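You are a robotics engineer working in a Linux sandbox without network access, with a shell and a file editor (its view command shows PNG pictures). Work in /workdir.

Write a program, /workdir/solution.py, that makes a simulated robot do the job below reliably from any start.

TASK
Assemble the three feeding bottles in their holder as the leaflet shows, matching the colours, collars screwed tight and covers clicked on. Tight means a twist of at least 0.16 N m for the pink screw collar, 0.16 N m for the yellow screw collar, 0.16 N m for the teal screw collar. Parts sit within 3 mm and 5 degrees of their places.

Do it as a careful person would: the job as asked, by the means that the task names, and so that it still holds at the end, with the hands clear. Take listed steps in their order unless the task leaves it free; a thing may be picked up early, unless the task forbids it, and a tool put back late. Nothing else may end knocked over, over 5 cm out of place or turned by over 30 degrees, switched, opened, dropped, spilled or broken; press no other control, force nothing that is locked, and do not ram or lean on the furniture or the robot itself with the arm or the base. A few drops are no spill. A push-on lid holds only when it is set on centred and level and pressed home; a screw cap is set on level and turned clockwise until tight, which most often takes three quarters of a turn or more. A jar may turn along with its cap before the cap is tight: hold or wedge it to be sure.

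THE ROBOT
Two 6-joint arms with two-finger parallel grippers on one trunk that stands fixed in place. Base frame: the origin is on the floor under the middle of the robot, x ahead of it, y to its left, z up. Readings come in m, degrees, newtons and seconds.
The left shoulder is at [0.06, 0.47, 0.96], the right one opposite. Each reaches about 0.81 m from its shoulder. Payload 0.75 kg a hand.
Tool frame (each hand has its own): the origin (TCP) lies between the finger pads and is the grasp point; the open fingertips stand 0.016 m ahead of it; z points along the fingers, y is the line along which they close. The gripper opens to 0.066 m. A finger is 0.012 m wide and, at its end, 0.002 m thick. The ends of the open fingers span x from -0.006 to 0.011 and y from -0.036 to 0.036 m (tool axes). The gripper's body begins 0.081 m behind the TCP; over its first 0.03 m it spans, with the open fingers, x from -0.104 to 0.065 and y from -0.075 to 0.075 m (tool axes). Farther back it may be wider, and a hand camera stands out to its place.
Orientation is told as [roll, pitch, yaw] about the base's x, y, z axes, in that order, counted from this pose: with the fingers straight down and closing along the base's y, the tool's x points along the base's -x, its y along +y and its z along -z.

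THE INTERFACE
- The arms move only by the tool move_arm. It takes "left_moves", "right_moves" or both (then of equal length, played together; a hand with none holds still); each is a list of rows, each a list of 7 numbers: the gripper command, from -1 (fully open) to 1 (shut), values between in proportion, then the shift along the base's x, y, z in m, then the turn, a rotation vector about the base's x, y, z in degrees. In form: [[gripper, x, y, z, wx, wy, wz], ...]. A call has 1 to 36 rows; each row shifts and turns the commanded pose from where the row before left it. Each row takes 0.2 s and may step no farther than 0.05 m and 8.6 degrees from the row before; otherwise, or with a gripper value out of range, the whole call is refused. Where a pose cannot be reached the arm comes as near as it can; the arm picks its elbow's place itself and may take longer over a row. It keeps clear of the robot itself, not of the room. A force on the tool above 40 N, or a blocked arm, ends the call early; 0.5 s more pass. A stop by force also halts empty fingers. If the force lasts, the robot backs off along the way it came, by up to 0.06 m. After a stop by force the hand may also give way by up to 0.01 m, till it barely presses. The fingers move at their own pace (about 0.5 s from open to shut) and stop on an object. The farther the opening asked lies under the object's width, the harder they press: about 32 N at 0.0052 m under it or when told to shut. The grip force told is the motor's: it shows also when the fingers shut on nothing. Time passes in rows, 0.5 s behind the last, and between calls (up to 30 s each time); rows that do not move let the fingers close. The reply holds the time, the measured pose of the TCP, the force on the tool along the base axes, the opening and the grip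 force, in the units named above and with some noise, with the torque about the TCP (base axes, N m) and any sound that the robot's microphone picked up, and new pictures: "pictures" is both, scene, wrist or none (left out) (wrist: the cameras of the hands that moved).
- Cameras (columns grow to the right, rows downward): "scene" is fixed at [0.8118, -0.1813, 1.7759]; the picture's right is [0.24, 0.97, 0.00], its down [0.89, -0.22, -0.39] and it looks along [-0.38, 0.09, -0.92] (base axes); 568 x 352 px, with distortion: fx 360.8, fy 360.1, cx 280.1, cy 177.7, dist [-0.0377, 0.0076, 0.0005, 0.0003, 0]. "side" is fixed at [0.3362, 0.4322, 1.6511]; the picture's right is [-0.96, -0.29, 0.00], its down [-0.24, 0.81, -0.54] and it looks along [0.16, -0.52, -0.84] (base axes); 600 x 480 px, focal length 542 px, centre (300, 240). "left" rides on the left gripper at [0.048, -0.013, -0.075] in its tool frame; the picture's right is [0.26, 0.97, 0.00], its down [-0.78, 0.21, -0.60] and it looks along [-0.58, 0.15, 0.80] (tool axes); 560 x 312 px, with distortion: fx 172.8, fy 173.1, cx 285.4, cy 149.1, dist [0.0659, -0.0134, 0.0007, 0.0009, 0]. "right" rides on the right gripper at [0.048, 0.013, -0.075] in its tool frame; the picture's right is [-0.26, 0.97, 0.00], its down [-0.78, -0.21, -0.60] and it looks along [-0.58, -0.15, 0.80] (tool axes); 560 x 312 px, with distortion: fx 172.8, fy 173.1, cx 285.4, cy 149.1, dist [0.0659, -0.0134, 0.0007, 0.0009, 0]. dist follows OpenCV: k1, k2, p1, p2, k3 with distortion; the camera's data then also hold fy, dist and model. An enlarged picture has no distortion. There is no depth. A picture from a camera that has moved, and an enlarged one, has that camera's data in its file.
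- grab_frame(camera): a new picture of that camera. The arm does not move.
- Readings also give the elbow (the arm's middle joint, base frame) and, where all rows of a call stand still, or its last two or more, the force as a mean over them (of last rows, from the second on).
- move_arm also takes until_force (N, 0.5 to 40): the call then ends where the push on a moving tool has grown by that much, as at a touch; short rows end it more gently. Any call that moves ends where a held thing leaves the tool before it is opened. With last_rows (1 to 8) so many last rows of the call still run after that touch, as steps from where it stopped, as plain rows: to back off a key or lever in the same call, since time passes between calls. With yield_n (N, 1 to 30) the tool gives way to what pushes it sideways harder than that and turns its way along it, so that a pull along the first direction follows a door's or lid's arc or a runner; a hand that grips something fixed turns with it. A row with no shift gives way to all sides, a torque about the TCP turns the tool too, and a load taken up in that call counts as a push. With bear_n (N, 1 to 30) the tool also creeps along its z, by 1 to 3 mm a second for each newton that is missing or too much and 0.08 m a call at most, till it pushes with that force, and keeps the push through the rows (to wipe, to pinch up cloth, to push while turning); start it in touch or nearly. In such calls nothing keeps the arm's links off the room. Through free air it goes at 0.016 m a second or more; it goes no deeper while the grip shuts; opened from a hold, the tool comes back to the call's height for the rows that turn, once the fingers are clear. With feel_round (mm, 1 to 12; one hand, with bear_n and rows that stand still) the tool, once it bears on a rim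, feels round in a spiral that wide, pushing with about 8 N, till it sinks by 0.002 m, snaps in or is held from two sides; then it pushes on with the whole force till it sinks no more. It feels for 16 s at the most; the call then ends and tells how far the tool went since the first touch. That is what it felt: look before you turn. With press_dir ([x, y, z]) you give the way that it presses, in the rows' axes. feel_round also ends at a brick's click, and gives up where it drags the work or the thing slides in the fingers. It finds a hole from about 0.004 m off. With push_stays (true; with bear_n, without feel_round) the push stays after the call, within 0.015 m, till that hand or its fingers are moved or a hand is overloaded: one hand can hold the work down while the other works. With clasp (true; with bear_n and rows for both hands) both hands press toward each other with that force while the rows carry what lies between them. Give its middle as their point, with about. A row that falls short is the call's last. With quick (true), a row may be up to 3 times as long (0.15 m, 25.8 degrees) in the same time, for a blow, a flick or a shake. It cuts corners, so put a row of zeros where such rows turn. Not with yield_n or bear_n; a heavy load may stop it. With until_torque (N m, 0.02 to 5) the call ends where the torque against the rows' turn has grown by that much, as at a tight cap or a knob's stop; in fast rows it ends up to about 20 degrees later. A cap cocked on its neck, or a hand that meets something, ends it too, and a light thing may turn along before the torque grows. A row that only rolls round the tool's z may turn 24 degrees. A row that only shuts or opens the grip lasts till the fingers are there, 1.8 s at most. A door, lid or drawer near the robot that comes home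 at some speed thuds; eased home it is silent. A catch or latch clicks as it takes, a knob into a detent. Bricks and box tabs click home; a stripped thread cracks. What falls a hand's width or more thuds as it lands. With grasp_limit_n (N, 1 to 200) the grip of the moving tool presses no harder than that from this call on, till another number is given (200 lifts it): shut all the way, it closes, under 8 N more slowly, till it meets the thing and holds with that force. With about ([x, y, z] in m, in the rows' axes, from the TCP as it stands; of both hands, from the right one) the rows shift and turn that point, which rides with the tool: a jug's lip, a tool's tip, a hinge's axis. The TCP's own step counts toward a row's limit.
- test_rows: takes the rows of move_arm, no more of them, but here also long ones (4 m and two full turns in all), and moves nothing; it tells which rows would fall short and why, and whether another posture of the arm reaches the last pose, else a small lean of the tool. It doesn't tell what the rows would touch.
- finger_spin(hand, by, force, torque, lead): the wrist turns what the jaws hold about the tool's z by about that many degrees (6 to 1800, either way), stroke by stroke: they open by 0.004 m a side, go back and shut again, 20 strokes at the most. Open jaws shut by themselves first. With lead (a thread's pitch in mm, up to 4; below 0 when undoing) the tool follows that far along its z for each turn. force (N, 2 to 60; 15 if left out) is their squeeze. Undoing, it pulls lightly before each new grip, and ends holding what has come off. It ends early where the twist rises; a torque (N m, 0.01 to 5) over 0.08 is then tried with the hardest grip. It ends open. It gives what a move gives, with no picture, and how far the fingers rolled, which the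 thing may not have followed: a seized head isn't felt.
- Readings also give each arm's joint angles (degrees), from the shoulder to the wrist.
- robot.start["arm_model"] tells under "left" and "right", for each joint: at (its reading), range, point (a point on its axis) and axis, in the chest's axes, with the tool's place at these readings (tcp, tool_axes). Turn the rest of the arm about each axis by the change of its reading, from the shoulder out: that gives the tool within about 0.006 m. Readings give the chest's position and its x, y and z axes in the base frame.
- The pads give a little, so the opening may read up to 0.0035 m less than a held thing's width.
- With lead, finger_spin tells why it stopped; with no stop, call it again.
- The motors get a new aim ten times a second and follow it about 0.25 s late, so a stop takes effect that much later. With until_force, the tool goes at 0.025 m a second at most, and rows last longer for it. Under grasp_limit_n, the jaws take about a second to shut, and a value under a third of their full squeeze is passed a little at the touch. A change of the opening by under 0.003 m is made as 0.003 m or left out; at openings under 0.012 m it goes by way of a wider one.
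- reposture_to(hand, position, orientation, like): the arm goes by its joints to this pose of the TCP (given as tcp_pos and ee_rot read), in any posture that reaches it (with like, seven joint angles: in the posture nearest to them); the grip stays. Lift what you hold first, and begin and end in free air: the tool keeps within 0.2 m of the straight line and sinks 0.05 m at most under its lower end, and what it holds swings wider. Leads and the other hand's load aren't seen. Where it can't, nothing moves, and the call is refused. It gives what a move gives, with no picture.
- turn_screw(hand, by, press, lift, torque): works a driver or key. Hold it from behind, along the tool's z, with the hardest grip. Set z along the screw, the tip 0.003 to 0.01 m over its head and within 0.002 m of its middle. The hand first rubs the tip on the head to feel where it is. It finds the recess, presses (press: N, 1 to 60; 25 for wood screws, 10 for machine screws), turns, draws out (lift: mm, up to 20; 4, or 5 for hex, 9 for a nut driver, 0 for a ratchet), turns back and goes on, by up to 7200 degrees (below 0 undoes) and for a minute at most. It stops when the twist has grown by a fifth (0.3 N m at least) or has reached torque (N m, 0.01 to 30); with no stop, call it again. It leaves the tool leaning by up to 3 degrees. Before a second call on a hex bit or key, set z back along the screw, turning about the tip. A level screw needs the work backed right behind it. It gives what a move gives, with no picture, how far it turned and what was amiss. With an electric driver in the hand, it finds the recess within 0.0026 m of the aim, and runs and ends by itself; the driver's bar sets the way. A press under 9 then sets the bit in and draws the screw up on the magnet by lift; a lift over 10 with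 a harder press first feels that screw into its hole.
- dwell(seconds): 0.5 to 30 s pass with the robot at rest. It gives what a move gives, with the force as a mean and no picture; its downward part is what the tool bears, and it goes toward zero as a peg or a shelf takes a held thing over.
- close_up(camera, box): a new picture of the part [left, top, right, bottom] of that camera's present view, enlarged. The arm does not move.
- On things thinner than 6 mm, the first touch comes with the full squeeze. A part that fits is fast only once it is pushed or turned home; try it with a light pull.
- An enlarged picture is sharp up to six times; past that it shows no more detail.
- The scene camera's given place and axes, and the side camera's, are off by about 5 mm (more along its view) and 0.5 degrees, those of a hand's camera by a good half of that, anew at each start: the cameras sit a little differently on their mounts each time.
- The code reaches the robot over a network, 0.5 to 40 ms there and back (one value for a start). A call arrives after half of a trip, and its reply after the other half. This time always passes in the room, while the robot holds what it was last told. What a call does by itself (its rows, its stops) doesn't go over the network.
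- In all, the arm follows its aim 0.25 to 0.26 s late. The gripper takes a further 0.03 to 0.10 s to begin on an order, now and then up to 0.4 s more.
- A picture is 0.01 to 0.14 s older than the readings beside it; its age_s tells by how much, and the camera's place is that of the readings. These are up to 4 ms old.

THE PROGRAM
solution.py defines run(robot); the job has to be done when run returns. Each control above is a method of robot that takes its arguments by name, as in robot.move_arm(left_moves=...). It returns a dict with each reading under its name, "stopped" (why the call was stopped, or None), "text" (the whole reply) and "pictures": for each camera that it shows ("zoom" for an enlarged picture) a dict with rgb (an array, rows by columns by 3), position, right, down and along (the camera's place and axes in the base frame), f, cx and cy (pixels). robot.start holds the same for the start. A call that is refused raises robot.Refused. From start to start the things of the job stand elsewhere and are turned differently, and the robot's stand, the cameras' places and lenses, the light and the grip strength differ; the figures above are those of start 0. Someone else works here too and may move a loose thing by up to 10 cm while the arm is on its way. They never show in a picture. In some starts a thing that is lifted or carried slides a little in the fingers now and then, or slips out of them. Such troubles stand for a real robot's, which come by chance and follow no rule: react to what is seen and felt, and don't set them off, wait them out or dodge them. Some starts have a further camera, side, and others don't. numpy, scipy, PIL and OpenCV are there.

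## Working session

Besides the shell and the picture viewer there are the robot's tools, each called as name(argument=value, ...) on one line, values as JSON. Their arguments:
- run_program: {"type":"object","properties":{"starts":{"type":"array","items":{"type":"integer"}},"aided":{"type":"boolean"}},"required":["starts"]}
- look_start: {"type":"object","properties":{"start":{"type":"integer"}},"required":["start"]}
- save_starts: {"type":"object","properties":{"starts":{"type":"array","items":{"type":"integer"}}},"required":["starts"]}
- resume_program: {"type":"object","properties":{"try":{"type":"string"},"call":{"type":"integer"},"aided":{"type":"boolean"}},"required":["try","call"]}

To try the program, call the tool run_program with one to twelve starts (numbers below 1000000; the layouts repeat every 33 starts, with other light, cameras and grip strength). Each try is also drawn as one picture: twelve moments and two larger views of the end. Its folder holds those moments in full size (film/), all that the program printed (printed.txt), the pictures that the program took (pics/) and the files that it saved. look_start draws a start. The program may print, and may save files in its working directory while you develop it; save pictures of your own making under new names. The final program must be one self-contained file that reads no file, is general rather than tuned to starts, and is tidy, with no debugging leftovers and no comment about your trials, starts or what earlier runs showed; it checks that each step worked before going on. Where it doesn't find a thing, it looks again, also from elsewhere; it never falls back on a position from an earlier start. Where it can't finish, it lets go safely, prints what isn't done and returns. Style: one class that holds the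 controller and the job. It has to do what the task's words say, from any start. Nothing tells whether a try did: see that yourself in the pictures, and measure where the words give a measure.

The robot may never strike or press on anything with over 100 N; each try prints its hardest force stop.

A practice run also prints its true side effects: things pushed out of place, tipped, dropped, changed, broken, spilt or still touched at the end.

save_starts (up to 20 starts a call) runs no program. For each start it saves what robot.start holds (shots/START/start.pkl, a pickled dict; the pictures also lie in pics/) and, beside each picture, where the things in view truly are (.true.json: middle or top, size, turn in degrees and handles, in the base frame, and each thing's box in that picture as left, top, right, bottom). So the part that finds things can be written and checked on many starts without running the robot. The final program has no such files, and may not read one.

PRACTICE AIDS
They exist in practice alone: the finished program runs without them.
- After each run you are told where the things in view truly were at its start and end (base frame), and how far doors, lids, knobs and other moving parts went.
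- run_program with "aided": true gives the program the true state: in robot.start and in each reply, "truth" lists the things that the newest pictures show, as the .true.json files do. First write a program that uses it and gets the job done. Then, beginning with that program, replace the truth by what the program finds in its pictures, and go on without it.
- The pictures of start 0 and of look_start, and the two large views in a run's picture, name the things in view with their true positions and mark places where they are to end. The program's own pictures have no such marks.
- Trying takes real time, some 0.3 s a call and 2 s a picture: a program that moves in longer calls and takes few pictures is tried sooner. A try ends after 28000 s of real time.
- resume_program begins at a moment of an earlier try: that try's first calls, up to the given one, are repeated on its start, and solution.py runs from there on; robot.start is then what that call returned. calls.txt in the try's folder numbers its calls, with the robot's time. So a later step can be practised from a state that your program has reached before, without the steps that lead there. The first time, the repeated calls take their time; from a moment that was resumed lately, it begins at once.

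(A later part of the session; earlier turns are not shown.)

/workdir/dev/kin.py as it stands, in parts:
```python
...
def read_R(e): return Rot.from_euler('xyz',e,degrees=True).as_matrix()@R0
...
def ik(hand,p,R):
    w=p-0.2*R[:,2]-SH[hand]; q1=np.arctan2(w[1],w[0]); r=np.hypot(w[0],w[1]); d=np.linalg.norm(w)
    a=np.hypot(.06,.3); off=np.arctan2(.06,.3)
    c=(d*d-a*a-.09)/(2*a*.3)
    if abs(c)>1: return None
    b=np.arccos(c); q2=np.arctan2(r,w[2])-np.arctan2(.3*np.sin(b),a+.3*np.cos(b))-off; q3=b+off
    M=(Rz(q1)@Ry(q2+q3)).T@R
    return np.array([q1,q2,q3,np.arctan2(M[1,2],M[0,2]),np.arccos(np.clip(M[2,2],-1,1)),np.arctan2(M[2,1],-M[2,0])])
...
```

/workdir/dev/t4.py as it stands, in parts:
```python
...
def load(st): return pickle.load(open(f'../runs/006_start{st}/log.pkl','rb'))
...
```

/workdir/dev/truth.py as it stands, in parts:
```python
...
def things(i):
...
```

```bash
cd /workdir/dev; cat models.py; cat colours.py; cat mv.py; cat truth.py; cat t3.py; cat t2.py; cat t4.py; cat t1.py
```

```text
from vis import *
def prof(paint,pts): return [(r,h,paint) for r,h in pts]
def bottle(c): return lathe([(0,0,'g'),(22.5,0,'g'),(24.8,2,'g'),(25,70,c),(25.1,82,'g'),(23,89,'g'),(18.7,95,'g'),(18.7,106,'g'),(15.6,106,'g'),(15.6,96,'g'),(0,96,'g')])
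def collar(c): return lathe(prof(c,[(19.7,0),(23.6,0),(23.6,17),(20,17),(20,23),(15.75,23),(15.75,16.7),(19.7,16.7)]))
def cover(c): return lathe(prof(c,[(20.5,0),(23.1,0),(22.5,31),(20.6,41),(15.9,47),(0,47),(0,44),(20.5,30)]))
TUBE=lathe(prof('blue',[(0,0),(2.8,0),(3.9,1.2),(3.9,61),(15.2,71.2),(15.2,76.2),(18.1,76.2),(18.1,78.8),(12.8,78.8),(12.8,87.2),(9.8,87.2),(9.8,76),(0,66)]))
TEAT=lathe(prof('cream',[(13.5,0),(18.3,0),(18.3,2.5),(15.1,2.5),(15.1,11),(14,17),(10.5,23),(6.5,27.5),(5.2,31),(5.9,36),(5.2,39.7),(3,42.3),(0,43),(0,28),(13.5,14)]))
def ring(c): return lathe([(25.3,0,'white'),(30.2,0,'white'),(30.2,17,c),(30.7,17,c),(30.7,26.3,c),(28,26.3,'white'),(25.3,23.5,'white')])
COLS=('pink','yellow','teal')
RINGS=[ring(c) for c in COLS]
SHAPES={'tube':TUBE,'teat':TEAT}
for c in COLS: SHAPES[c+' bottle']=bottle(c); SHAPES[c+' collar']=collar(c); SHAPES[c+' cover']=cover(c)
def rect_edges(cx,cy,z,hx,hy,inner,outer,step,k):
    P=np.array([[cx-hx,cy-hy,z],[cx+hx,cy-hy,z],[cx+hx,cy+hy,z],[cx-hx,cy+hy,z]])
    return np.vstack([line_edges(P[i],P[(i+1)%4],o,inner,outer,step,k+i) for i,o in enumerate([[0,-1,0],[1,0,0],[0,1,0],[-1,0,0]])])
# board frame: origin at the middle of the mat's top
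def fixture_edges(C):
    E=[rect_edges(0,0,-.0008,.1568,.347,PAINT['mat'],PAINT['wood'],.006,1000),rect_edges(.025,0,.0075,.042,.122,PAINT['white'],PAINT['mat'],.006,1010)]
    for k,s in enumerate(RINGS):
        o=np.array([.025,.08*(1-k),.006]); e=lathe_edges(s,C-o,.004); e[:,:3]+=o
        E.append(e[e[:,9]!=PAINT['white']])
    return np.vstack(E)
def find_board(view):
    xs=np.arange(.1,.95,.005); ys=np.arange(-.7,.7,.005)
    X=np.stack(np.broadcast_arrays(xs[:,None],ys[None,:],.752),-1); uv=project(view,X); c=sample(view.rgb,uv)
    blue=np.clip((c[...,2]-c[...,0])/(c.sum(-1)+90)*10,-1,1)*in_view(view,uv)
    best=(-1e9,)
    g=np.stack(np.meshgrid(np.arange(-40,41),np.arange(-78,79),indexing='ij'),-1)*.005
    for yaw in np.radians(np.arange(-10,11,2.5)):
        d=(np.abs(g@Rz(yaw)[:2,:2])-[.158,.348]).max(-1)
        K=np.where(d<0,np.where(d>-.03,1,.2),np.where(d<.025,-1,0)).astype(np.float32)
        s=cv2.filter2D(blue.astype(np.float32),-1,K,borderType=cv2.BORDER_CONSTANT); i,j=np.unravel_index(s.argmax(),s.shape)
        if s[i,j]>best[0]: best=(s[i,j],frame(X[i,j],Rz(yaw)))
    return best[1]
def mat_colour(view,B):
    g=np.stack(np.broadcast_arrays(np.linspace(-.14,.14,30)[:,None],np.linspace(-.33,.33,60)[None],0.),-1)
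    uv=project(view,apply(B,g)); c=sample(view.rgb,uv)[in_view(view,uv)&((apply(B,g)-view.T[:3,3])@view.T[:3,2]>0)]
    b=(c[:,2]-c[:,0])/(c.sum(-1)+90)
    return np.median(c[b>.5*np.percentile(b,90)],0)
def locate_camera(views,B,sigma,reaches,extra=None):
    pivot=apply(inverse(B),views[0].T[:3,3])
    r=align([(v,fixture_edges) for v in views],B,pivot,sigma,reaches)
    D=B@inverse(r.T)
    for v in views: v.T=D@v.T
    r.D=D
    return r
def _c(name,w,rgb,s):
    l=np.log(np.array(rgb,float)+8); return (name,w,(l[0]-l[1],l[2]-l[1],l[1]-np.log(138.)),(1/s[0],0,1/s[1],0,0,1/s[2]))
COLOURS=[_c('mat',3,(95,130,160),(.07,.05,.25)),_c('wood',3,(165,135,92),(.07,.1,.3)),_c('white',1,(195,200,205),(.05,.05,.25)),_c('dark',2,(35,36,40),(.1,.1,.5)),
_c('pink',.5,(210,115,160),(.2,.12,.3)),_c('yellow',.5,(210,180,50),(.1,.4,.3)),_c('teal',.5,(40,150,165),(.35,.08,.3)),_c('blue',.5,(80,125,210),(.12,.12,.3)),_c('cream',.3,(205,192,168),(.05,.06,.2))]
import numpy as np, time, pickle
from kin import *
np.set_printoptions(precision=4,suppress=True,linewidth=160)
class Mv:
    def __init__(s,robot):
        s.robot=robot; s.r=robot.start; s.cmd={}; s.grip={'left':-1,'right':-1}; s.log=[]; s.shots=[]
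        for h in ('left','right'):
            s.cmd[h]=(np.array(s.r[h+'_tcp_pos']),read_R(s.r[h+'_ee_rot']))
    def pose(s,h): return np.array(s.r[h+'_tcp_pos']),read_R(s.r[h+'_ee_rot'])
    def q(s,h): return q6(h,s.r[h+'_joint angles'])
    def send(s,h,poses,**kw):
        for i in range(0,len(poses),36):
            rows=[]
            for p,R in poses[i:i+36]:
                p0,R0_=s.cmd[h]; rows.append([s.grip[h],*map(float,p-p0),*map(float,np.degrees(logr(R@R0_.T)))]); s.cmd[h]=(p,R)
            s.r=s.robot.move_arm(**{h+'_moves':rows},**kw)
            s.log.append((h,s.cmd[h],{k:v for k,v in s.r.items() if k!='pictures'}))
            if s.r['stopped']: print('STOP',s.r['stopped']); break
        return s.r
    def line(s,h,p,R,step=0.04,ang=8,**kw):
        p0,R0_=s.cmd[h]; w=logr(R@R0_.T); p=np.array(p,float)
        n=max(1,int(np.ceil(max(np.linalg.norm(p-p0)/step,np.degrees(np.linalg.norm(w))/ang))))
        return s.send(h,[(p0+(p-p0)*k/n,rv(w*k/n)@R0_) for k in range(1,n+1)],**kw)
    def joint(s,h,p,R,**kw):
        q0=ik(h,*s.cmd[h]); q1=ik(h,np.array(p,float),R)
        for n in range(1,200):
            P=[fk(h,q0+(q1-q0)*k/n) for k in range(n+1)]
            if all(np.linalg.norm(a[0]-b[0])<0.045 and np.degrees(np.linalg.norm(logr(a[1]@b[1].T)))<8.3 for a,b in zip(P,P[1:])): break
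        return s.send(h,P[1:],**kw)
    def shot(s,cam,box=None,tag=''):
        r=s.robot.close_up(camera=cam,box=[float(b) for b in box]) if box is not None else s.robot.grab_frame(camera=cam)
        p=r['pictures']['zoom' if box is not None else cam]
        s.shots.append(dict(cam=cam,tag=tag,pic=p,r={k:v for k,v in s.r.items() if k!='pictures'},truth=r.get('truth')))
        return p
    def save(s): pickle.dump((s.log,s.shots,s.robot.start),open('log.pkl','wb'))
def project(pic,X):
    X=np.asarray(X,float)-pic['position']; x=X@pic['right']/(X@pic['along']); y=X@pic['down']/(X@pic['along'])
    if 'dist' in pic:
        k1,k2,p1,p2,k3=pic['dist']; r2=x*x+y*y; g=1+r2*(k1+r2*(k2+r2*k3))
        x,y=x*g+2*p1*x*y+p2*(r2+2*x*x),y*g+p1*(r2+2*y*y)+2*p2*x*y
    return np.stack([pic['f']*x+pic['cx'],pic.get('fy',pic['f'])*y+pic['cy']],-1)
import json,glob
def things(i):
    out=[]
    for cam in ('scene','side','left','right'):
        try: t=json.load(open(f'/workdir/shots/{i}/pics/000_{cam}.true.json'))['things']
        except FileNotFoundError: continue
        for x in t:
            if not any(x['name']==y['name'] and x['centre']==y['centre'] for y in out): out.append(x)
    return out
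from t1 import *
from kin import *
from scipy.optimize import least_squares
cal=pickle.load(open('cal1.pkl','rb'))
def grav(hand,q):
    p,R,P,A=fk(hand,q,True); pts=[(P[1]+P[2])/2,(P[2]+P[3])/2,P[3]+R[:,2]*.08]; m=[.8,.7,.8]; first=[1,3,6]
    return np.array([sum(mm*A[j]@np.cross(x-P[j],[0,0,-9.8]) for x,mm,f in zip(pts,m,first) if j<=f) for j in range(6)])
for (st,hand),D in cal.items():
  for name,pr in (('offs',[1,1,0,0,0]),('+base',[1,1,1,0,0]),('+grav',[1,1,0,1,0]),('+toolrot',[1,1,0,0,1]),('all',[1,1,1,1,1])):
    sig=np.r_[[.05*pr[0]]*6,[.003*pr[1]]*3,[.006*pr[1]]*3,[.01*pr[2]]*3,[.01*pr[3]]*6,[.05*pr[4]]*3]+1e-9
    def res(z,show=False):
        x=z*sig; o=[]
        for q,Th,Tt,n,r,M in D:
            p,R=fk(hand,q+x[:6]+x[15:21]*grav(hand,q)); p0,R0_=fk(hand,q)
            T=frame(p+x[12:15],R@rv(x[21:24]))@inverse(frame(p0,R0_))@Th@M@frame(x[6:9],rv(x[9:12])); Tc=Tt@M
            o.append(np.r_[(T-Tc)[:3,3]/.001,logr(T[:3,:3]@Tc[:3,:3].T)/.003])
        o=np.array(o)
        if show: print(st,hand,name,'rms mm',o[:,:3].std(0).round(1),'deg',np.degrees(o[:,3:].std(0)*.003).round(2),'dq',np.degrees(x[:6]).round(1),'cam',(x[6:9]*1e3).round(1),np.degrees(x[9:12]).round(1),*(['base',(x[12:15]*1e3).round(1)] if pr[2] else []),*(['g',np.degrees(x[15:21]).round(2)] if pr[3] else []))
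        return np.r_[o.ravel(),z]
    res(least_squares(res,np.zeros(24),loss='soft_l1').x,True)
from t1 import *
from kin import *
out={}
for st in (5,4):
    log,shots,start=pickle.load(open(f'../runs/005_start{st}/log.pkl','rb')); B=trueB(start['truth']); ims=[]
    for hand in ('left','right'):
        S=[s for s in shots if s['cam']==hand and s['tag']=='cal']
        gain=MAT_RGB/np.median([mat_colour(make_view(s['pic']),B) for s in S],0)
        for s in S:
            best=None
            for d in [(0,0),(.05,0),(-.05,0),(0,.05),(0,-.05)]:
                v=make_view(s['pic'],gain); T0=v.T.copy(); v.T[:3,:3]=v.T[:3,:3]@rv([d[0],d[1],0])
                r=locate_camera([v],B,[.015]*3+[.06]*3,[20,14,10,6,4,3,2,2])
                if best is None or r.count>best[0].count: best=(r,v)
            r,v=best
            q=q6(hand,s['r'][hand+'_joint angles']); Th=frame(s['r'][hand+'_tcp_pos'],read_R(s['r'][hand+'_ee_rot']))
            Tt=v.T@inverse(T0)@Th; D=inverse(Th)@Tt
            sd=np.sqrt(np.diag(np.linalg.inv(r.H)))
            print(st,hand[0],np.degrees(q).round().astype(int),r.count,'dp',((Tt-Th)[:3,3]*1e3).round(1),'dR',np.degrees(logr(Tt[:3,:3]@Th[:3,:3].T)).round(1),'tool',np.degrees(logr(D[:3,:3])).round(1),'sd',round(sd[:3].max()*1e3,1))
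            ims.append(draw(v,r.ms)); out.setdefault((st,hand),[]).append((q,Th,Tt,r.count,s['r'],inverse(Th)@T0))
    if st==5: montage(ims[:3]+ims[15:18],2,'v/m1.png',1.5)
pickle.dump(out,open('cal1.pkl','wb'))
from ba2 import *
from kin import *
STS=(33,36,46,62,63,43)
def load(st): return pickle.load(open(f'../runs/006_start{st}/log.pkl','rb'))
if __name__=='__main__':
  from rect import rectify
  G=[];F=[]
  for st in STS:
    log,shots,start=load(st); i=0
    while 'dead' in log[i:]:
        a=log.index('dead',i); b=log.index('end',a); i=b; L=log[a-1:a]+log[a+1:b]; h=L[0][0]
        qc=np.degrees([ik(h,*l[1]) for l in L]); qr=np.degrees([q6(h,l[2][h+'_joint angles']) for l in L]); e=(qc-qr)*[1,-1,1,1,-1,1]
        print(st,h[0],qc[0].round(),'width',(e[5:7].mean(0)-e[13:16].mean(0)).round(2),(e[-3:].mean(0)-e[13:16].mean(0)).round(2))
        if st==33 and h=='left': print((e-e.mean(0)).round(1).T)
    for s in shots:
        if s['tag']=='grip' and st in (36,62):
            p=np.array(s['r']['left_tcp_pos']); R=read_R(s['r']['left_ee_rot']); k=1 if abs(R[2,1])<.5 else 0
            G.append(rectify(s['pic'],p,R[:,2],R[:,k],(-260,40),(-125,110),3))
        if s['tag']=='finger' and st==36: F.append(s['pic']['rgb'][:,:,::-1].copy())
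  montage(G,2,'v/m1.png'); montage(F,4,'v/m2.png',.8)
from models import *
from truth import things
from montage import montage
import pickle,time
np.set_printoptions(precision=3,suppress=True,linewidth=160)
def trueB(T):
    b=[t for t in T if t['name'].startswith('bottle')][0]
    return frame([b['centre'][0]-(0 if 'board' in b['name'] else .025),b['centre'][1],.752])
if __name__=='__main__':
  ims=[]
  for i in range(33):
    s=pickle.load(open(f'../shots/{i}/start.pkl','rb')); Bt=trueB(things(i)); o=f'{i}'
    for cam in ('scene','side'):
        v=make_view(s['pictures'][cam]); t0=time.time(); B=find_board(v); m=mat_colour(v,B)
        v=make_view(s['pictures'][cam],MAT_RGB/m)
        r=locate_camera([v],Bt,[.008]*3+[.012]*3,[8,5,3,2,2])
        o+=f' | {((B-Bt)[:3,3]*1e3).round()} {m.round()} sup {r.support:.2f} {((v.T[:3,3]-s["pictures"][cam]["position"])*1e3).round()}'
        if i in (0,7,11): ims.append(draw(v,r.ms,1.5))
    print(o)
  montage(ims[::2]+ims[1:2],2,'v/m1.png')
```

View /workdir/start0/pics/000_side.png

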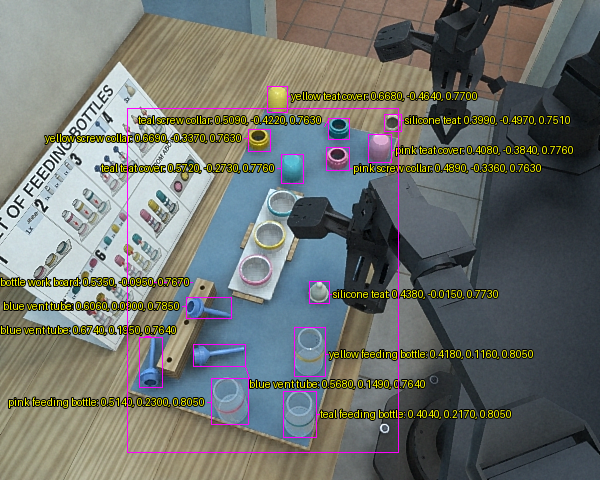

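```bash
cd /workdir/dev; cat ba2.py montage.py; python -c "
from truth import things
import numpy as np
for i in range(33):
    T=things(i); s=''
    b=[t for t in T if t['name'].startswith('bottle')][0]
    s+='%d B(%.3f,%.3f) '%(i,b['centre'][0]-(0 if 'board' in b['name'] else .025),b['centre'][1])
    for t in T:
        if t['tilt']>5 and 'tube' not in t['name'] : s+='| %s %.2f %.2f t%d'%(t['name'],t['centre'][0],t['centre'][1],t['tilt'])
    print(s)
print(things(0))
"
```

```text
from ba import *
def key(n):
    w=n.split(); return w[-1] if w[-1] in('tube','teat') else w[0]+' '+w[-1]
def pose_from_truth(t,az):
    s=SHAPES[key(t['name'])]; ti=np.radians(t['tilt']); a=np.array([np.sin(ti)*np.cos(az),np.sin(ti)*np.sin(az),np.cos(ti)])
    return s,axis_frame(np.array(t['centre'])-a*s.height/2,a)
if __name__=='__main__':
  G=collections.defaultdict(list); ims=[]
  for st in (4,5):
    B,out,shots,start=statics(st); V=out['scene'][0][1:]+out['side'][0][1:]
    for t in start['truth']:
        if t['name'].startswith('bottle'): continue
        VV=[v for v in V if in_view(v,project(v,np.array(t['centre'])),40)]
        if not VV: continue
        best=None
        for az in np.arange(0,6.28,.3) if t['tilt']>1 else [0]:
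            s,T=pose_from_truth(t,az); fn=lambda C,s=s: lathe_edges(s,C)
            r=align([(v,fn) for v in VV],T,np.array([0,0,s.height/2]),[.002]*3+[.15 if t['tilt'] else .005]*3,[16,8,4,3])
            if best is None or r.count>best.count: best=r
        c=apply(best.T,np.array([0,0,s.height/2]))
        print(st,t['name'],t['tilt'],len(VV),((c-t['centre'])*1e3).round(1),np.degrees(np.arccos(best.T[2,2])).round(1),round(best.support,2))
        G[t['name'].split()[-1]].append((VV,fn,best.T,np.array([0,0,s.height/2])))
        u,w=project(VV[0],c).astype(int); 
        if t['tilt']>1 or st==4: ims.append(cv2.getRectSubPix(draw(VV[0],best.ms[0],1.5),(300,300),(u*1.5,w*1.5)))
  montage(ims[:18],6,'v/m1.png')
  for k,g in G.items(): print(k); bundle(g,4,.001,fix=[(1,1)])
import sys, cv2, numpy as np
def montage(ims, cols, out, scale=1.0, labels=None):
    ims=[cv2.imread(i) if isinstance(i,str) else i for i in ims]
    ims=[cv2.resize(i,None,fx=scale,fy=scale,interpolation=cv2.INTER_CUBIC if scale>1 else cv2.INTER_AREA) for i in ims]
    h=max(i.shape[0] for i in ims); w=max(i.shape[1] for i in ims)
    rows=(len(ims)+cols-1)//cols
    M=np.zeros((rows*h,cols*w,3),np.uint8)
    for k,i in enumerate(ims):
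        r,c=divmod(k,cols); M[r*h:r*h+i.shape[0],c*w:c*w+i.shape[1]]=i
        if labels: cv2.putText(M,str(labels[k]),(c*w+3,r*h+14),0,0.5,(0,255,255),1)
    cv2.imwrite(out,M)
0 B(0.535,-0.095) | silicone teat 0.40 -0.50 t111| yellow teat cover 0.67 -0.46 t20
1 B(0.435,-0.095) | yellow teat cover 0.53 -0.58 t91
2 B(0.435,0.055) | pink feeding bottle 0.35 0.48 t90| silicone teat 0.38 -0.31 t26
3 B(0.435,-0.045) | teal feeding bottle 0.67 0.21 t90| silicone teat 0.32 -0.45 t112| teal screw collar 0.40 -0.41 t19
4 B(0.535,-0.095) | pink feeding bottle 0.59 0.33 t90| silicone teat 0.71 -0.38 t23| silicone teat 0.40 -0.49 t111
5 B(0.435,-0.095) | pink feeding bottle 0.59 0.34 t90| teal feeding bottle 0.32 0.33 t90| pink screw collar 0.46 -0.46 t19| yellow teat cover 0.71 -0.49 t91
6 B(0.435,-0.045) | silicone teat 0.41 -0.41 t29| pink screw collar 0.48 -0.41 t19
7 B(0.585,-0.045) 
8 B(0.485,-0.045) 
9 B(0.535,-0.095) | teal feeding bottle 0.45 0.34 t90| yellow teat cover 0.74 -0.57 t91
10 B(0.435,-0.045) | silicone teat 0.38 -0.41 t23| teal feeding bottle 0.67 0.36 t90| pink teat cover 0.61 -0.36 t19| yellow screw collar 0.46 -0.41 t24
11 B(0.485,0.005) 
12 B(0.485,-0.045) | silicone teat 0.44 -0.44 t111
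13 B(0.535,-0.045) | silicone teat 0.62 -0.45 t111| teal feeding bottle 0.42 0.39 t90| silicone teat 0.42 -0.44 t111| teal teat cover 0.70 -0.39 t21
14 B(0.485,-0.045) | pink feeding bottle 0.57 0.37 t90| pink screw collar 0.38 -0.41 t24
15 B(0.485,0.005) | yellow screw collar 0.66 -0.33 t19
16 B(0.435,0.005) 
17 B(0.485,0.055) | silicone teat 0.57 -0.31 t23
18 B(0.585,-0.045) | silicone teat 0.54 -0.45 t111| teal feeding bottle 0.60 0.38 t90
19 B(0.435,0.055) | pink screw collar 0.47 -0.31 t19
20 B(0.485,0.005) | pink feeding bottle 0.50 0.42 t90| yellow teat cover 0.66 -0.36 t16
21 B(0.435,0.005) | teal feeding bottle 0.39 0.43 t90
22 B(0.435,-0.095) | yellow teat cover 0.47 -0.57 t91| teal screw collar 0.61 -0.39 t18
23 B(0.485,-0.045) | yellow teat cover 0.78 -0.33 t91
24 B(0.435,-0.095) | teal feeding bottle 0.37 0.33 t90
25 B(0.435,0.055) | pink feeding bottle 0.47 0.49 t90
26 B(0.485,0.055) | pink feeding bottle 0.72 0.36 t90
27 B(0.485,0.005) | pink screw collar 0.40 -0.36 t20
28 B(0.485,0.055) | teal feeding bottle 0.72 0.34 t90| silicone teat 0.70 -0.25 t112
29 B(0.485,-0.045) | yellow teat cover 0.64 -0.40 t19
30 B(0.435,0.055) | pink screw collar 0.47 -0.30 t24| yellow screw collar 0.61 -0.23 t19| yellow teat cover 0.54 -0.31 t21
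31 B(0.485,-0.095) | silicone teat 0.35 -0.48 t112
32 B(0.435,0.055) | silicone teat 0.33 -0.35 t111
[{'name': 'pink feeding bottle', 'centre': [0.514, 0.23, 0.805], 'size': [0.05, 0.05, 0.106], 'yaw': -21.0, 'tilt': 0, 'foot_top_z': [0.752, 0.858], 'box': [380, 170, 405, 198]}, {'name': 'blue vent tube', 'centre': [0.674, 0.195, 0.764], 'size': [0.037, 0.037, 0.087], 'yaw': -158.0, 'tilt': 79, 'foot_top_z': [0.734, 0.794], 'box': [385, 229, 411, 253]}, {'name': 'silicone teat', 'centre': [0.438, -0.015, 0.773], 'size': [0.037, 0.037, 0.043], 'yaw': -78.0, 'tilt': 0, 'foot_top_z': [0.752, 0.795], 'box': [297, 179, 309, 192]}, {'name': 'yellow feeding bottle', 'centre': [0.418, 0.116, 0.805], 'size': [0.05, 0.05, 0.106], 'yaw': -31.0, 'tilt': 0, 'foot_top_z': [0.752, 0.858], 'box': [334, 150, 355, 178]}, {'name': 'blue vent tube', 'centre': [0.606, 0.09, 0.785], 'size': [0.037, 0.037, 0.087], 'yaw': 143.0, 'tilt': 44, 'foot_top_z': [0.736, 0.834], 'box': [345, 221, 370, 237]}, {'name': 'silicone teat', 'centre': [0.399, -0.497, 0.751], 'size': [0.037, 0.037, 0.043], 'yaw': 67.0, 'tilt': 111, 'foot_top_z': [0.723, 0.779], 'box': [137, 202, 153, 215]}, {'name': 'teal feeding bottle', 'centre': [0.404, 0.217, 0.805], 'size': [0.05, 0.05, 0.106], 'yaw': -62.0, 'tilt': 0, 'foot_top_z': [0.752, 0.858], 'box': [363, 138, 386, 166]}, {'name': 'blue vent tube', 'centre': [0.568, 0.149, 0.764], 'size': [0.037, 0.037, 0.087], 'yaw': 117.0, 'tilt': 79, 'foot_top_z': [0.733, 0.795], 'box': [357, 202, 384, 225]}, {'name': 'silicone teat', 'centre': [0.397, -0.222, 0.773], 'size': [0.037, 0.037, 0.043], 'yaw': 15.0, 'tilt': 0, 'foot_top_z': [0.752, 0.795], 'box': [227, 183, 240, 194]}, {'name': 'pink screw collar', 'centre': [0.489, -0.336, 0.763], 'size': [0.048, 0.048, 0.023], 'yaw':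 -130.0, 'tilt': 0, 'foot_top_z': [0.752, 0.775], 'box': [192, 217, 210, 235]}, {'name': 'pink teat cover', 'centre': [0.408, -0.384, 0.776], 'size': [0.046, 0.046, 0.047], 'yaw': -176.0, 'tilt': 0, 'foot_top_z': [0.752, 0.799], 'box': [170, 194, 189, 212]}, {'name': 'yellow screw collar', 'centre': [0.669, -0.337, 0.763], 'size': [0.048, 0.048, 0.023], 'yaw': 111.0, 'tilt': 0, 'foot_top_z': [0.752, 0.775], 'box': [202, 279, 221, 298]}, {'name': 'yellow teat cover', 'centre': [0.668, -0.464, 0.77], 'size': [0.046, 0.046, 0.047], 'yaw': 97.0, 'tilt': 20, 'foot_top_z': [0.739, 0.801], 'box': [153, 290, 176, 308]}, {'name': 'teal screw collar', 'centre': [0.509, -0.422, 0.763], 'size': [0.048, 0.048, 0.023], 'yaw': 75.0, 'tilt': 0, 'foot_top_z': [0.752, 0.775], 'box': [162, 230, 181, 249]}, {'name': 'teal teat cover', 'centre': [0.572, -0.273, 0.776], 'size': [0.046, 0.046, 0.047], 'yaw': 46.0, 'tilt': 0, 'foot_top_z': [0.752, 0.799], 'box': [218, 238, 237, 257]}, {'name': 'bottle work board', 'centre': [0.535, -0.095, 0.767], 'size': [0.7, 0.32, 0.054], 'yaw': -90.0, 'tilt': 0, 'foot_top_z': [0.74, 0.794], 'box': [160, 149, 417, 308]}]
```

```bash
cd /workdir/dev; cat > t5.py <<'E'
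from t4 import *
for st in (33,62):
    log,shots,start=load(st); i=0
    while 'dead' in log[i:]:
        a=log.index('dead',i); b=log.index('end',a); i=b; L=log[a-1:a]+log[a+1:b]; h=L[0][0]
        qc=np.degrees([ik(h,*l[1]) for l in L]); qr=np.degrees([ik(h,np.array(l[2][h+'_tcp_pos']),read_R(l[2][h+'_ee_rot'])) for l in L])
        print(st,h,qc[0].round()); np.set_printoptions(precision=2,linewidth=220)
        if h=='left': print((qc-qr).T)
        else: print((qc-qr)[[6,15,25]])
print(L[3][2]['text'])
print(start['arm_model']['left'])
print({k:v for k,v in start['pictures']['left'].items() if k!='rgb'})
E
python t5.py
```

```text
33 left [-58.  36.  60.   0.  58.   0.]
[[-0.57 -0.28 -0.24 -0.31 -0.39 -0.29 -0.37 -0.6  -0.68 -0.6  -0.43 -0.41 -0.5  -0.57 -0.55 -0.51 -0.36 -0.23 -0.25 -0.27 -0.3  -0.34 -0.26 -0.19 -0.1  -0.11]
 [ 0.03 -0.46 -0.99 -1.5  -2.02 -1.87 -2.01 -1.43 -0.98 -0.43  0.03  0.28  0.03  0.52  0.58  0.55  0.24 -0.15 -0.53 -0.77 -1.04 -1.3  -1.62 -1.9  -2.08 -2.24]
 [ 0.06  0.51  1.08  1.02  0.76 -0.02  0.34 -0.21 -0.08 -0.29  0.   -0.39  0.14 -0.33 -0.73 -0.66 -0.55 -0.07  0.25  0.27  0.53  0.46  0.85  1.11  0.64  0.79]
 [ 1.51  1.48  1.29  1.52  1.81  1.48  1.75  1.23  1.38  1.33  0.97  1.1   1.23  1.27  1.25  0.91  1.41  1.3   1.49  1.46  1.5   1.47  1.62  1.44  1.34  1.44]
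 [-0.3  -0.67 -0.88 -0.89 -0.69 -0.09 -0.34  0.01 -0.24  0.07 -0.31  0.   -0.49 -0.    0.26  0.15 -0.06 -0.46 -0.41 -0.4  -0.69 -0.57 -0.94 -0.92 -0.65 -0.52]
 [-0.99 -0.95 -0.96 -1.1  -1.2  -1.04 -1.18 -1.43 -1.57 -1.43 -1.22 -1.32 -1.41 -1.44 -1.34 -1.3  -1.24 -1.08 -0.75 -0.77 -0.73 -0.76 -1.22 -1.07 -0.93 -0.98]]
33 right [ 45.   8. 106.   0.  42.   0.]
[[ 0.55 -1.2  -0.01 -1.23 -0.04  1.42]
 [ 0.44  0.71 -0.93 -1.68  0.04  1.69]
 [ 0.57 -1.1  -0.11 -1.18 -0.15  1.7 ]]
62 left [-59.  22.  84.   0.  49.  -0.]
[[-0.56 -0.38 -0.23 -0.22 -0.28 -0.21 -0.33 -0.45 -0.52 -0.46 -0.6  -0.47 -0.69 -0.56 -0.63 -0.45 -0.27 -0.27 -0.19 -0.27 -0.38 -0.39 -0.49 -0.41 -0.35 -0.44]
 [ 0.57 -0.02 -0.51 -0.97 -1.44 -1.73 -1.57 -0.99 -0.5  -0.06  0.47  0.74  0.79  0.7   0.8   0.85  0.52  0.15 -0.12 -0.39 -0.72 -1.03 -1.25 -1.54 -1.52 -1.46]
 [-0.58 -0.    0.23  0.29  0.38  0.36  0.36 -0.35 -0.46 -0.37 -0.31 -0.8  -0.75 -0.65 -0.89 -1.15 -0.55 -0.13 -0.03  0.11  0.04  0.3   0.01  0.25  0.09  0.01]
 [ 1.84  1.98  1.7   1.85  1.91  1.98  2.06  1.42  1.67  1.39  1.86  1.47  1.76  1.24  1.7   1.25  1.63  1.75  1.7   1.86  1.97  1.91  2.09  2.16  2.06  2.31]
 [-0.51 -0.7  -1.03 -1.1  -1.08 -0.94 -1.   -0.62 -0.56 -0.72 -0.87 -0.26 -0.37 -0.47 -0.3  -0.06 -0.44 -0.59 -0.54 -0.73 -0.64 -0.89 -0.69 -0.93 -0.78 -0.65]
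 [-1.62 -1.36 -1.04 -1.48 -1.46 -1.23 -1.79 -1.41 -1.67 -1.64 -2.19 -1.47 -1.88 -1.68 -1.76 -1.65 -1.33 -1.29 -1.06 -1.13 -1.73 -1.48 -1.57 -1.41 -1.7  -1.9 ]]
62 right [ 54.   9. 104.   0.  42.   0.]
[[ 0.42 -1.24 -0.13 -0.61  0.12  0.76]
 [ 0.1   0.61 -0.71 -1.28 -0.07  0.78]
 [ 0.64 -1.11 -0.15 -1.16 -0.08  1.25]]
time_s: 115.9
left_tcp_pos: [0.2014, 0.6117, 1.0313]
left_ee_rot: [-0.9, -7.0, 44.9]
left_ft_force: [1.2, 2.0, 0.1]
left_moment: [0.03, 0.0, 0.02]
left_finger_gap: 0.0659
left_gripper_force: 0.2
left_joint angles: [-46.2, -35.1, 0.0, 127.0, 1.1, 81.2, -1.5]
left_elbow: [-0.0261, 0.381, 1.2399]
right_tcp_pos: [0.3214, -0.0892, 0.9478]
right_ee_rot: [2.7, -25.5, 52.2]
right_ft_force: [3.9, 4.8, 0.4]
right_moment: [-0.15, 0.07, 0.02]
right_finger_gap: 0.066
right_gripper_force: 0.0
right_joint angles: [54.9, 8.1, 0.0, 105.6, 2.4, 40.8, 0.5]
right_elbow: [0.1181, -0.3872, 1.249]
right joints allow a turn about the tool's z of: [170.0, -170.0]
chest position: [0.0, -0.0, 0.9599]
chest axes: [[1.0, 0.0, 0.0], [0.0, 1.0, 0.0], [0.0, 0.0, 1.0]]
{'at': [60.84, 20.34, 0.0, 58.83, -0.02, 101.65, 60.71], 'range': [[-175.0, 175.0], [-104.0, 70.0], [0.0, 0.0], [2.0, 178.0], [-175.0, 175.0], [-105.0, 126.0], [-175.0, 175.0]], 'point': [[0.06, 0.47, -0.0481], [0.06, 0.47, 0.0], [0.06, 0.47, 0.0], [0.138, 0.3302, 0.2606], [0.2337, 0.1587, 0.2982], [0.2816, 0.0729, 0.317], [0.2809, 0.0742, 0.2123]], 'axis': [[0.0, 0.0, -1.0], [0.8733, 0.4873, 0.0], [0.0, 0.0, 0.0], [0.8733, 0.4873, 0.0], [-0.4786, 0.8577, -0.1879], [0.8732, 0.4873, 0.0004], [0.0066, -0.0127, 0.9999]], 'slides': [False, False, False, False, False, False, False], 'tcp': [0.2803, 0.0754, 0.1173], 'tool_axes': [[-1.0, 0.0014, 0.0059], [0.0015, 0.9999, 0.0127], [-0.0058, 0.0127, -0.9999]]}
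{'position': array([0.23, 0.06, 1.15]), 'right': array([-0.26,  0.97,  0.01]), 'down': array([0.78, 0.2 , 0.59]), 'along': array([ 0.57,  0.16, -0.8 ]), 'f': 172.8, 'cx': 285.4, 'cy': 149.1, 'fy': 173.1, 'dist': array([ 0.07, -0.01,  0.  ,  0.  ,  0.  ]), 'model': 'radial', 'age_s': 0.018}
```

```bash
mkdir -p /workdir/dev/src; cd /workdir/dev/src; cat > 10_geometry.py <<'E'
import cv2
import numpy as np
from scipy.optimize import least_squares
from scipy.spatial.transform import Rotation
from types import SimpleNamespace as Record

MM = 1e-3
DEG = np.pi / 180
UP = np.array([0.0, 0.0, 1.0])
HANDS = ("left", "right")
COLOURS = ("pink", "yellow", "teal")
STEPS = ("bottle", "tube", "teat", "collar", "cover")


# ---------------------------------------------------------------- geometry

def norm(v):
    return np.linalg.norm(v, axis=-1)


def unit(v):
    v = np.asarray(v, float)
    return v / np.maximum(norm(v), 1e-12)[..., None]


def frame(position=(0, 0, 0), rotation=np.eye(3)):
    """4 x 4 pose; both arguments may be stacks."""
    position = np.asarray(position, float)
    T = np.zeros(np.broadcast_shapes(position.shape[:-1], rotation.shape[:-2]) + (4, 4))
    T[..., :3, :3], T[..., :3, 3], T[..., 3, 3] = rotation, position, 1
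    return T


def turn(axis, angle):
    """Pose turned about the x (0), y (1) or z (2) axis; the angle may be an array."""
    i, j = (axis + 1) % 3, (axis + 2) % 3
    T = np.tile(np.eye(4), np.shape(angle) + (1, 1))
    T[..., i, i] = T[..., j, j] = np.cos(angle)
    T[..., j, i], T[..., i, j] = np.sin(angle), -np.sin(angle)
    return T


def inverse(T):
    R = np.swapaxes(T[..., :3, :3], -1, -2)
    return frame(-(R @ T[..., :3, 3:])[..., 0], R)


def apply(T, points):
    return points @ T[:3, :3].T + T[:3, 3]


def rotation(vector):
    return Rotation.from_rotvec(vector).as_matrix()


def difference(T, T0):
    """Shift and rotation vector, in world axes, that take T0 to T."""
    return np.r_[T[:3, 3] - T0[:3, 3], Rotation.from_matrix(T[:3, :3] @ T0[:3, :3].T).as_rotvec()]


def displaced(T, step):
    return frame(T[:3, 3] + step[:3], rotation(step[3:]) @ T[:3, :3])


def axis_frame(position, axis):
    """A pose whose z is the axis."""
    axis = unit(axis)
    x = unit(np.cross([0, 1, 0] if abs(axis[1]) < 0.9 else [1, 0, 0], axis))
    return frame(position, np.c_[x, np.cross(axis, x), axis])


def angle_between(a, b):
    return np.arccos(np.clip(unit(a) @ unit(b), -1, 1))


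# ---------------------------------------------------------------- the arm

UPPER_ARM, FOREARM, HAND_LENGTH = np.array([0.06, 0.0, 0.3]), 0.3, 0.2


def forward(q):
    """Tool pose, seen from the shoulder, for joint angles q (..., 6)."""
    q = np.moveaxis(np.asarray(q), -1, 0)
    return (turn(2, q[0]) @ turn(1, q[1]) @ frame(UPPER_ARM) @ turn(1, q[2]) @ frame(UP * FOREARM)
            @ turn(2, q[3]) @ turn(1, q[4]) @ turn(2, q[5]) @ frame(UP * HAND_LENGTH))


def solve_joints(T):
    """Elbow-up joint angles for tool poses seen from the shoulder; NaN where out of reach."""
    wrist = T[..., :3, 3] - HAND_LENGTH * T[..., :3, 2]
    upper, crook = norm(UPPER_ARM), np.arctan2(UPPER_ARM[0], UPPER_ARM[2])
    cosine = (norm(wrist) ** 2 - upper ** 2 - FOREARM ** 2) / (2 * upper * FOREARM)
    bend = np.arccos(np.where(np.abs(cosine) < 1, cosine, np.nan))
    waist = np.arctan2(wrist[..., 1], wrist[..., 0])
    shoulder = (np.arctan2(norm(wrist[..., :2]), wrist[..., 2]) - crook
                - np.arctan2(FOREARM * np.sin(bend), upper + FOREARM * np.cos(bend)))
    M = turn(1, -shoulder - bend - crook) @ turn(2, -waist) @ T
    return np.stack([waist, shoulder, bend + crook, np.arctan2(M[..., 1, 2], M[..., 0, 2]),
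                     np.arccos(np.clip(M[..., 2, 2], -1, 1)), np.arctan2(M[..., 2, 1], -M[..., 2, 0])], -1)


def tool_pose(position, heading, tilt, roll=0.0):
    """Fingers down, then tilted toward the heading; at roll 0 the hand camera is underneath."""
    return frame(position) @ turn(2, heading) @ turn(1, np.pi - tilt) @ turn(2, roll)


def dead_band(q):
    """Half the play that friction leaves between each joint and its command."""
    reach = norm((forward(q) @ frame(-UP * 0.1))[:2, 3])
    return np.array([0.12, 0.55 + 1.1 * reach, 0.45, 0.25, 0.22, 0.1]) * DEG
E
cd /workdir; cat > solution.py <<'E'
import sys, pickle
exec(open('/workdir/dev/src/10_geometry.py').read())
np.set_printoptions(precision=2,suppress=True,linewidth=200)
class S:
    def __init__(s,robot):
        s.robot=robot; s.r=robot.start; s.sh={'left':np.array([.06,.47,.96]),'right':np.array([.06,-.47,.96])}; s.lag={h:np.zeros(6) for h in HANDS}; s.log=[]
    def T(s,h): return frame(np.array(s.r[h+'_tcp_pos'])-s.sh[h],Rotation.from_euler('xyz',s.r[h+'_ee_rot'],degrees=True).as_matrix()@np.diag([-1.,1,-1]))
    def q(s,h): return solve_joints(s.T(h))
    def follow(s,h,path,centre=None,tag='',**kw):
        prev=s.q(h); lag=s.lag[h]; aim=forward(prev+lag); rows=[]; q0=prev; l0=lag
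        for k,q in enumerate(path):
            w=dead_band(q); lag=np.clip(lag+10*(q-prev),-w,w); prev=q
            if centre is not None: lag=np.where(centre,0,lag)
            T=forward(q+lag); d=difference(T,aim); n=int(max(norm(d[:3])/.049,norm(d[3:])/(8.5*DEG)))+1; aim=T
            rows+=[[-1.,*(d[:3]/n).tolist(),*(d[3:]/n/DEG).tolist()]]*n
        s.lag[h]=lag
        for i in range(0,len(rows),36): s.r=s.robot.move_arm(**{h+'_moves':rows[i:i+36]},**kw)
        s.log.append((h,tag,q0,l0,path[-1],lag,s.q(h),s.r['time_s']))
    def joint(s,h,q,**kw):
        q0=s.q(h); P=forward(np.linspace(q0,q,20)); L=sum(max(norm(d[:3])/.035,norm(d[3:])/(6.5*DEG)) for d in map(difference,P[1:],P[:-1])); n=int(L)+1
        s.follow(h,np.linspace(q0,q,n+1)[1:],**kw)
    def line(s,h,T,step=.01,**kw):
        T0=s.T(h); d=difference(T,T0); n=int(max(norm(d[:3])/step,norm(d[3:])/(5*DEG)))+1
        s.follow(h,[solve_joints(displaced(T0,d*k/n)) for k in range(1,n+1)],**kw)
    def err(s,h,T): d=difference(s.T(h),T); return np.r_[d[:3]*1e3,d[3:]/DEG]
def run(robot):
    s=S(robot); h='right'
    s.joint('left',np.radians([45,-35,128,0,80,0]))
    for D,t,phi in [(.62,25,0),(.70,45,0),(.66,45,25),(.40,30,40),(.68,55,20)]:
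        az=45*DEG; T=tool_pose([D*np.cos(az),D*np.sin(az),-.02],az+phi*DEG,t*DEG)
        print('POSE',D,t,phi,solve_joints(T)/DEG)
        for mode in (0,1):
            s.joint(h,solve_joints(frame(UP*.04-.03*T[:3,2])@T),tag='far'); 
            s.line(h,frame(UP*.02)@T,tag='hover'); print('hover',s.err(h,frame(UP*.02)@T))
            s.line(h,T,step=.005,tag='down'); print('down ',s.err(h,T))
            for k in range(4):
                if mode==0: s.line(h,T,tag='fix')
                else:
                    q=s.q(h); T0=forward(q); J=np.array([difference(forward(q+e*1e-5),T0)/1e-5 for e in np.eye(6)]).T; use=np.array([1,0,0,1,1,1],bool)
                    W=np.array([1,1,.1,.02,.02,.02]); dq=np.zeros(6); dq[use]=np.linalg.lstsq(J[:,use]*W[:,None],difference(T,T0)*W,rcond=None)[0]
                    s.follow(h,[q+dq],centre=~use,tag='wrist')
                print(' fix',mode,s.err(h,T))
            s.r=robot.dwell(seconds=2); print(' dwell',s.err(h,T))
    pickle.dump(s.log,open('log.pkl','wb'))
E
```

```text
(no output)
```

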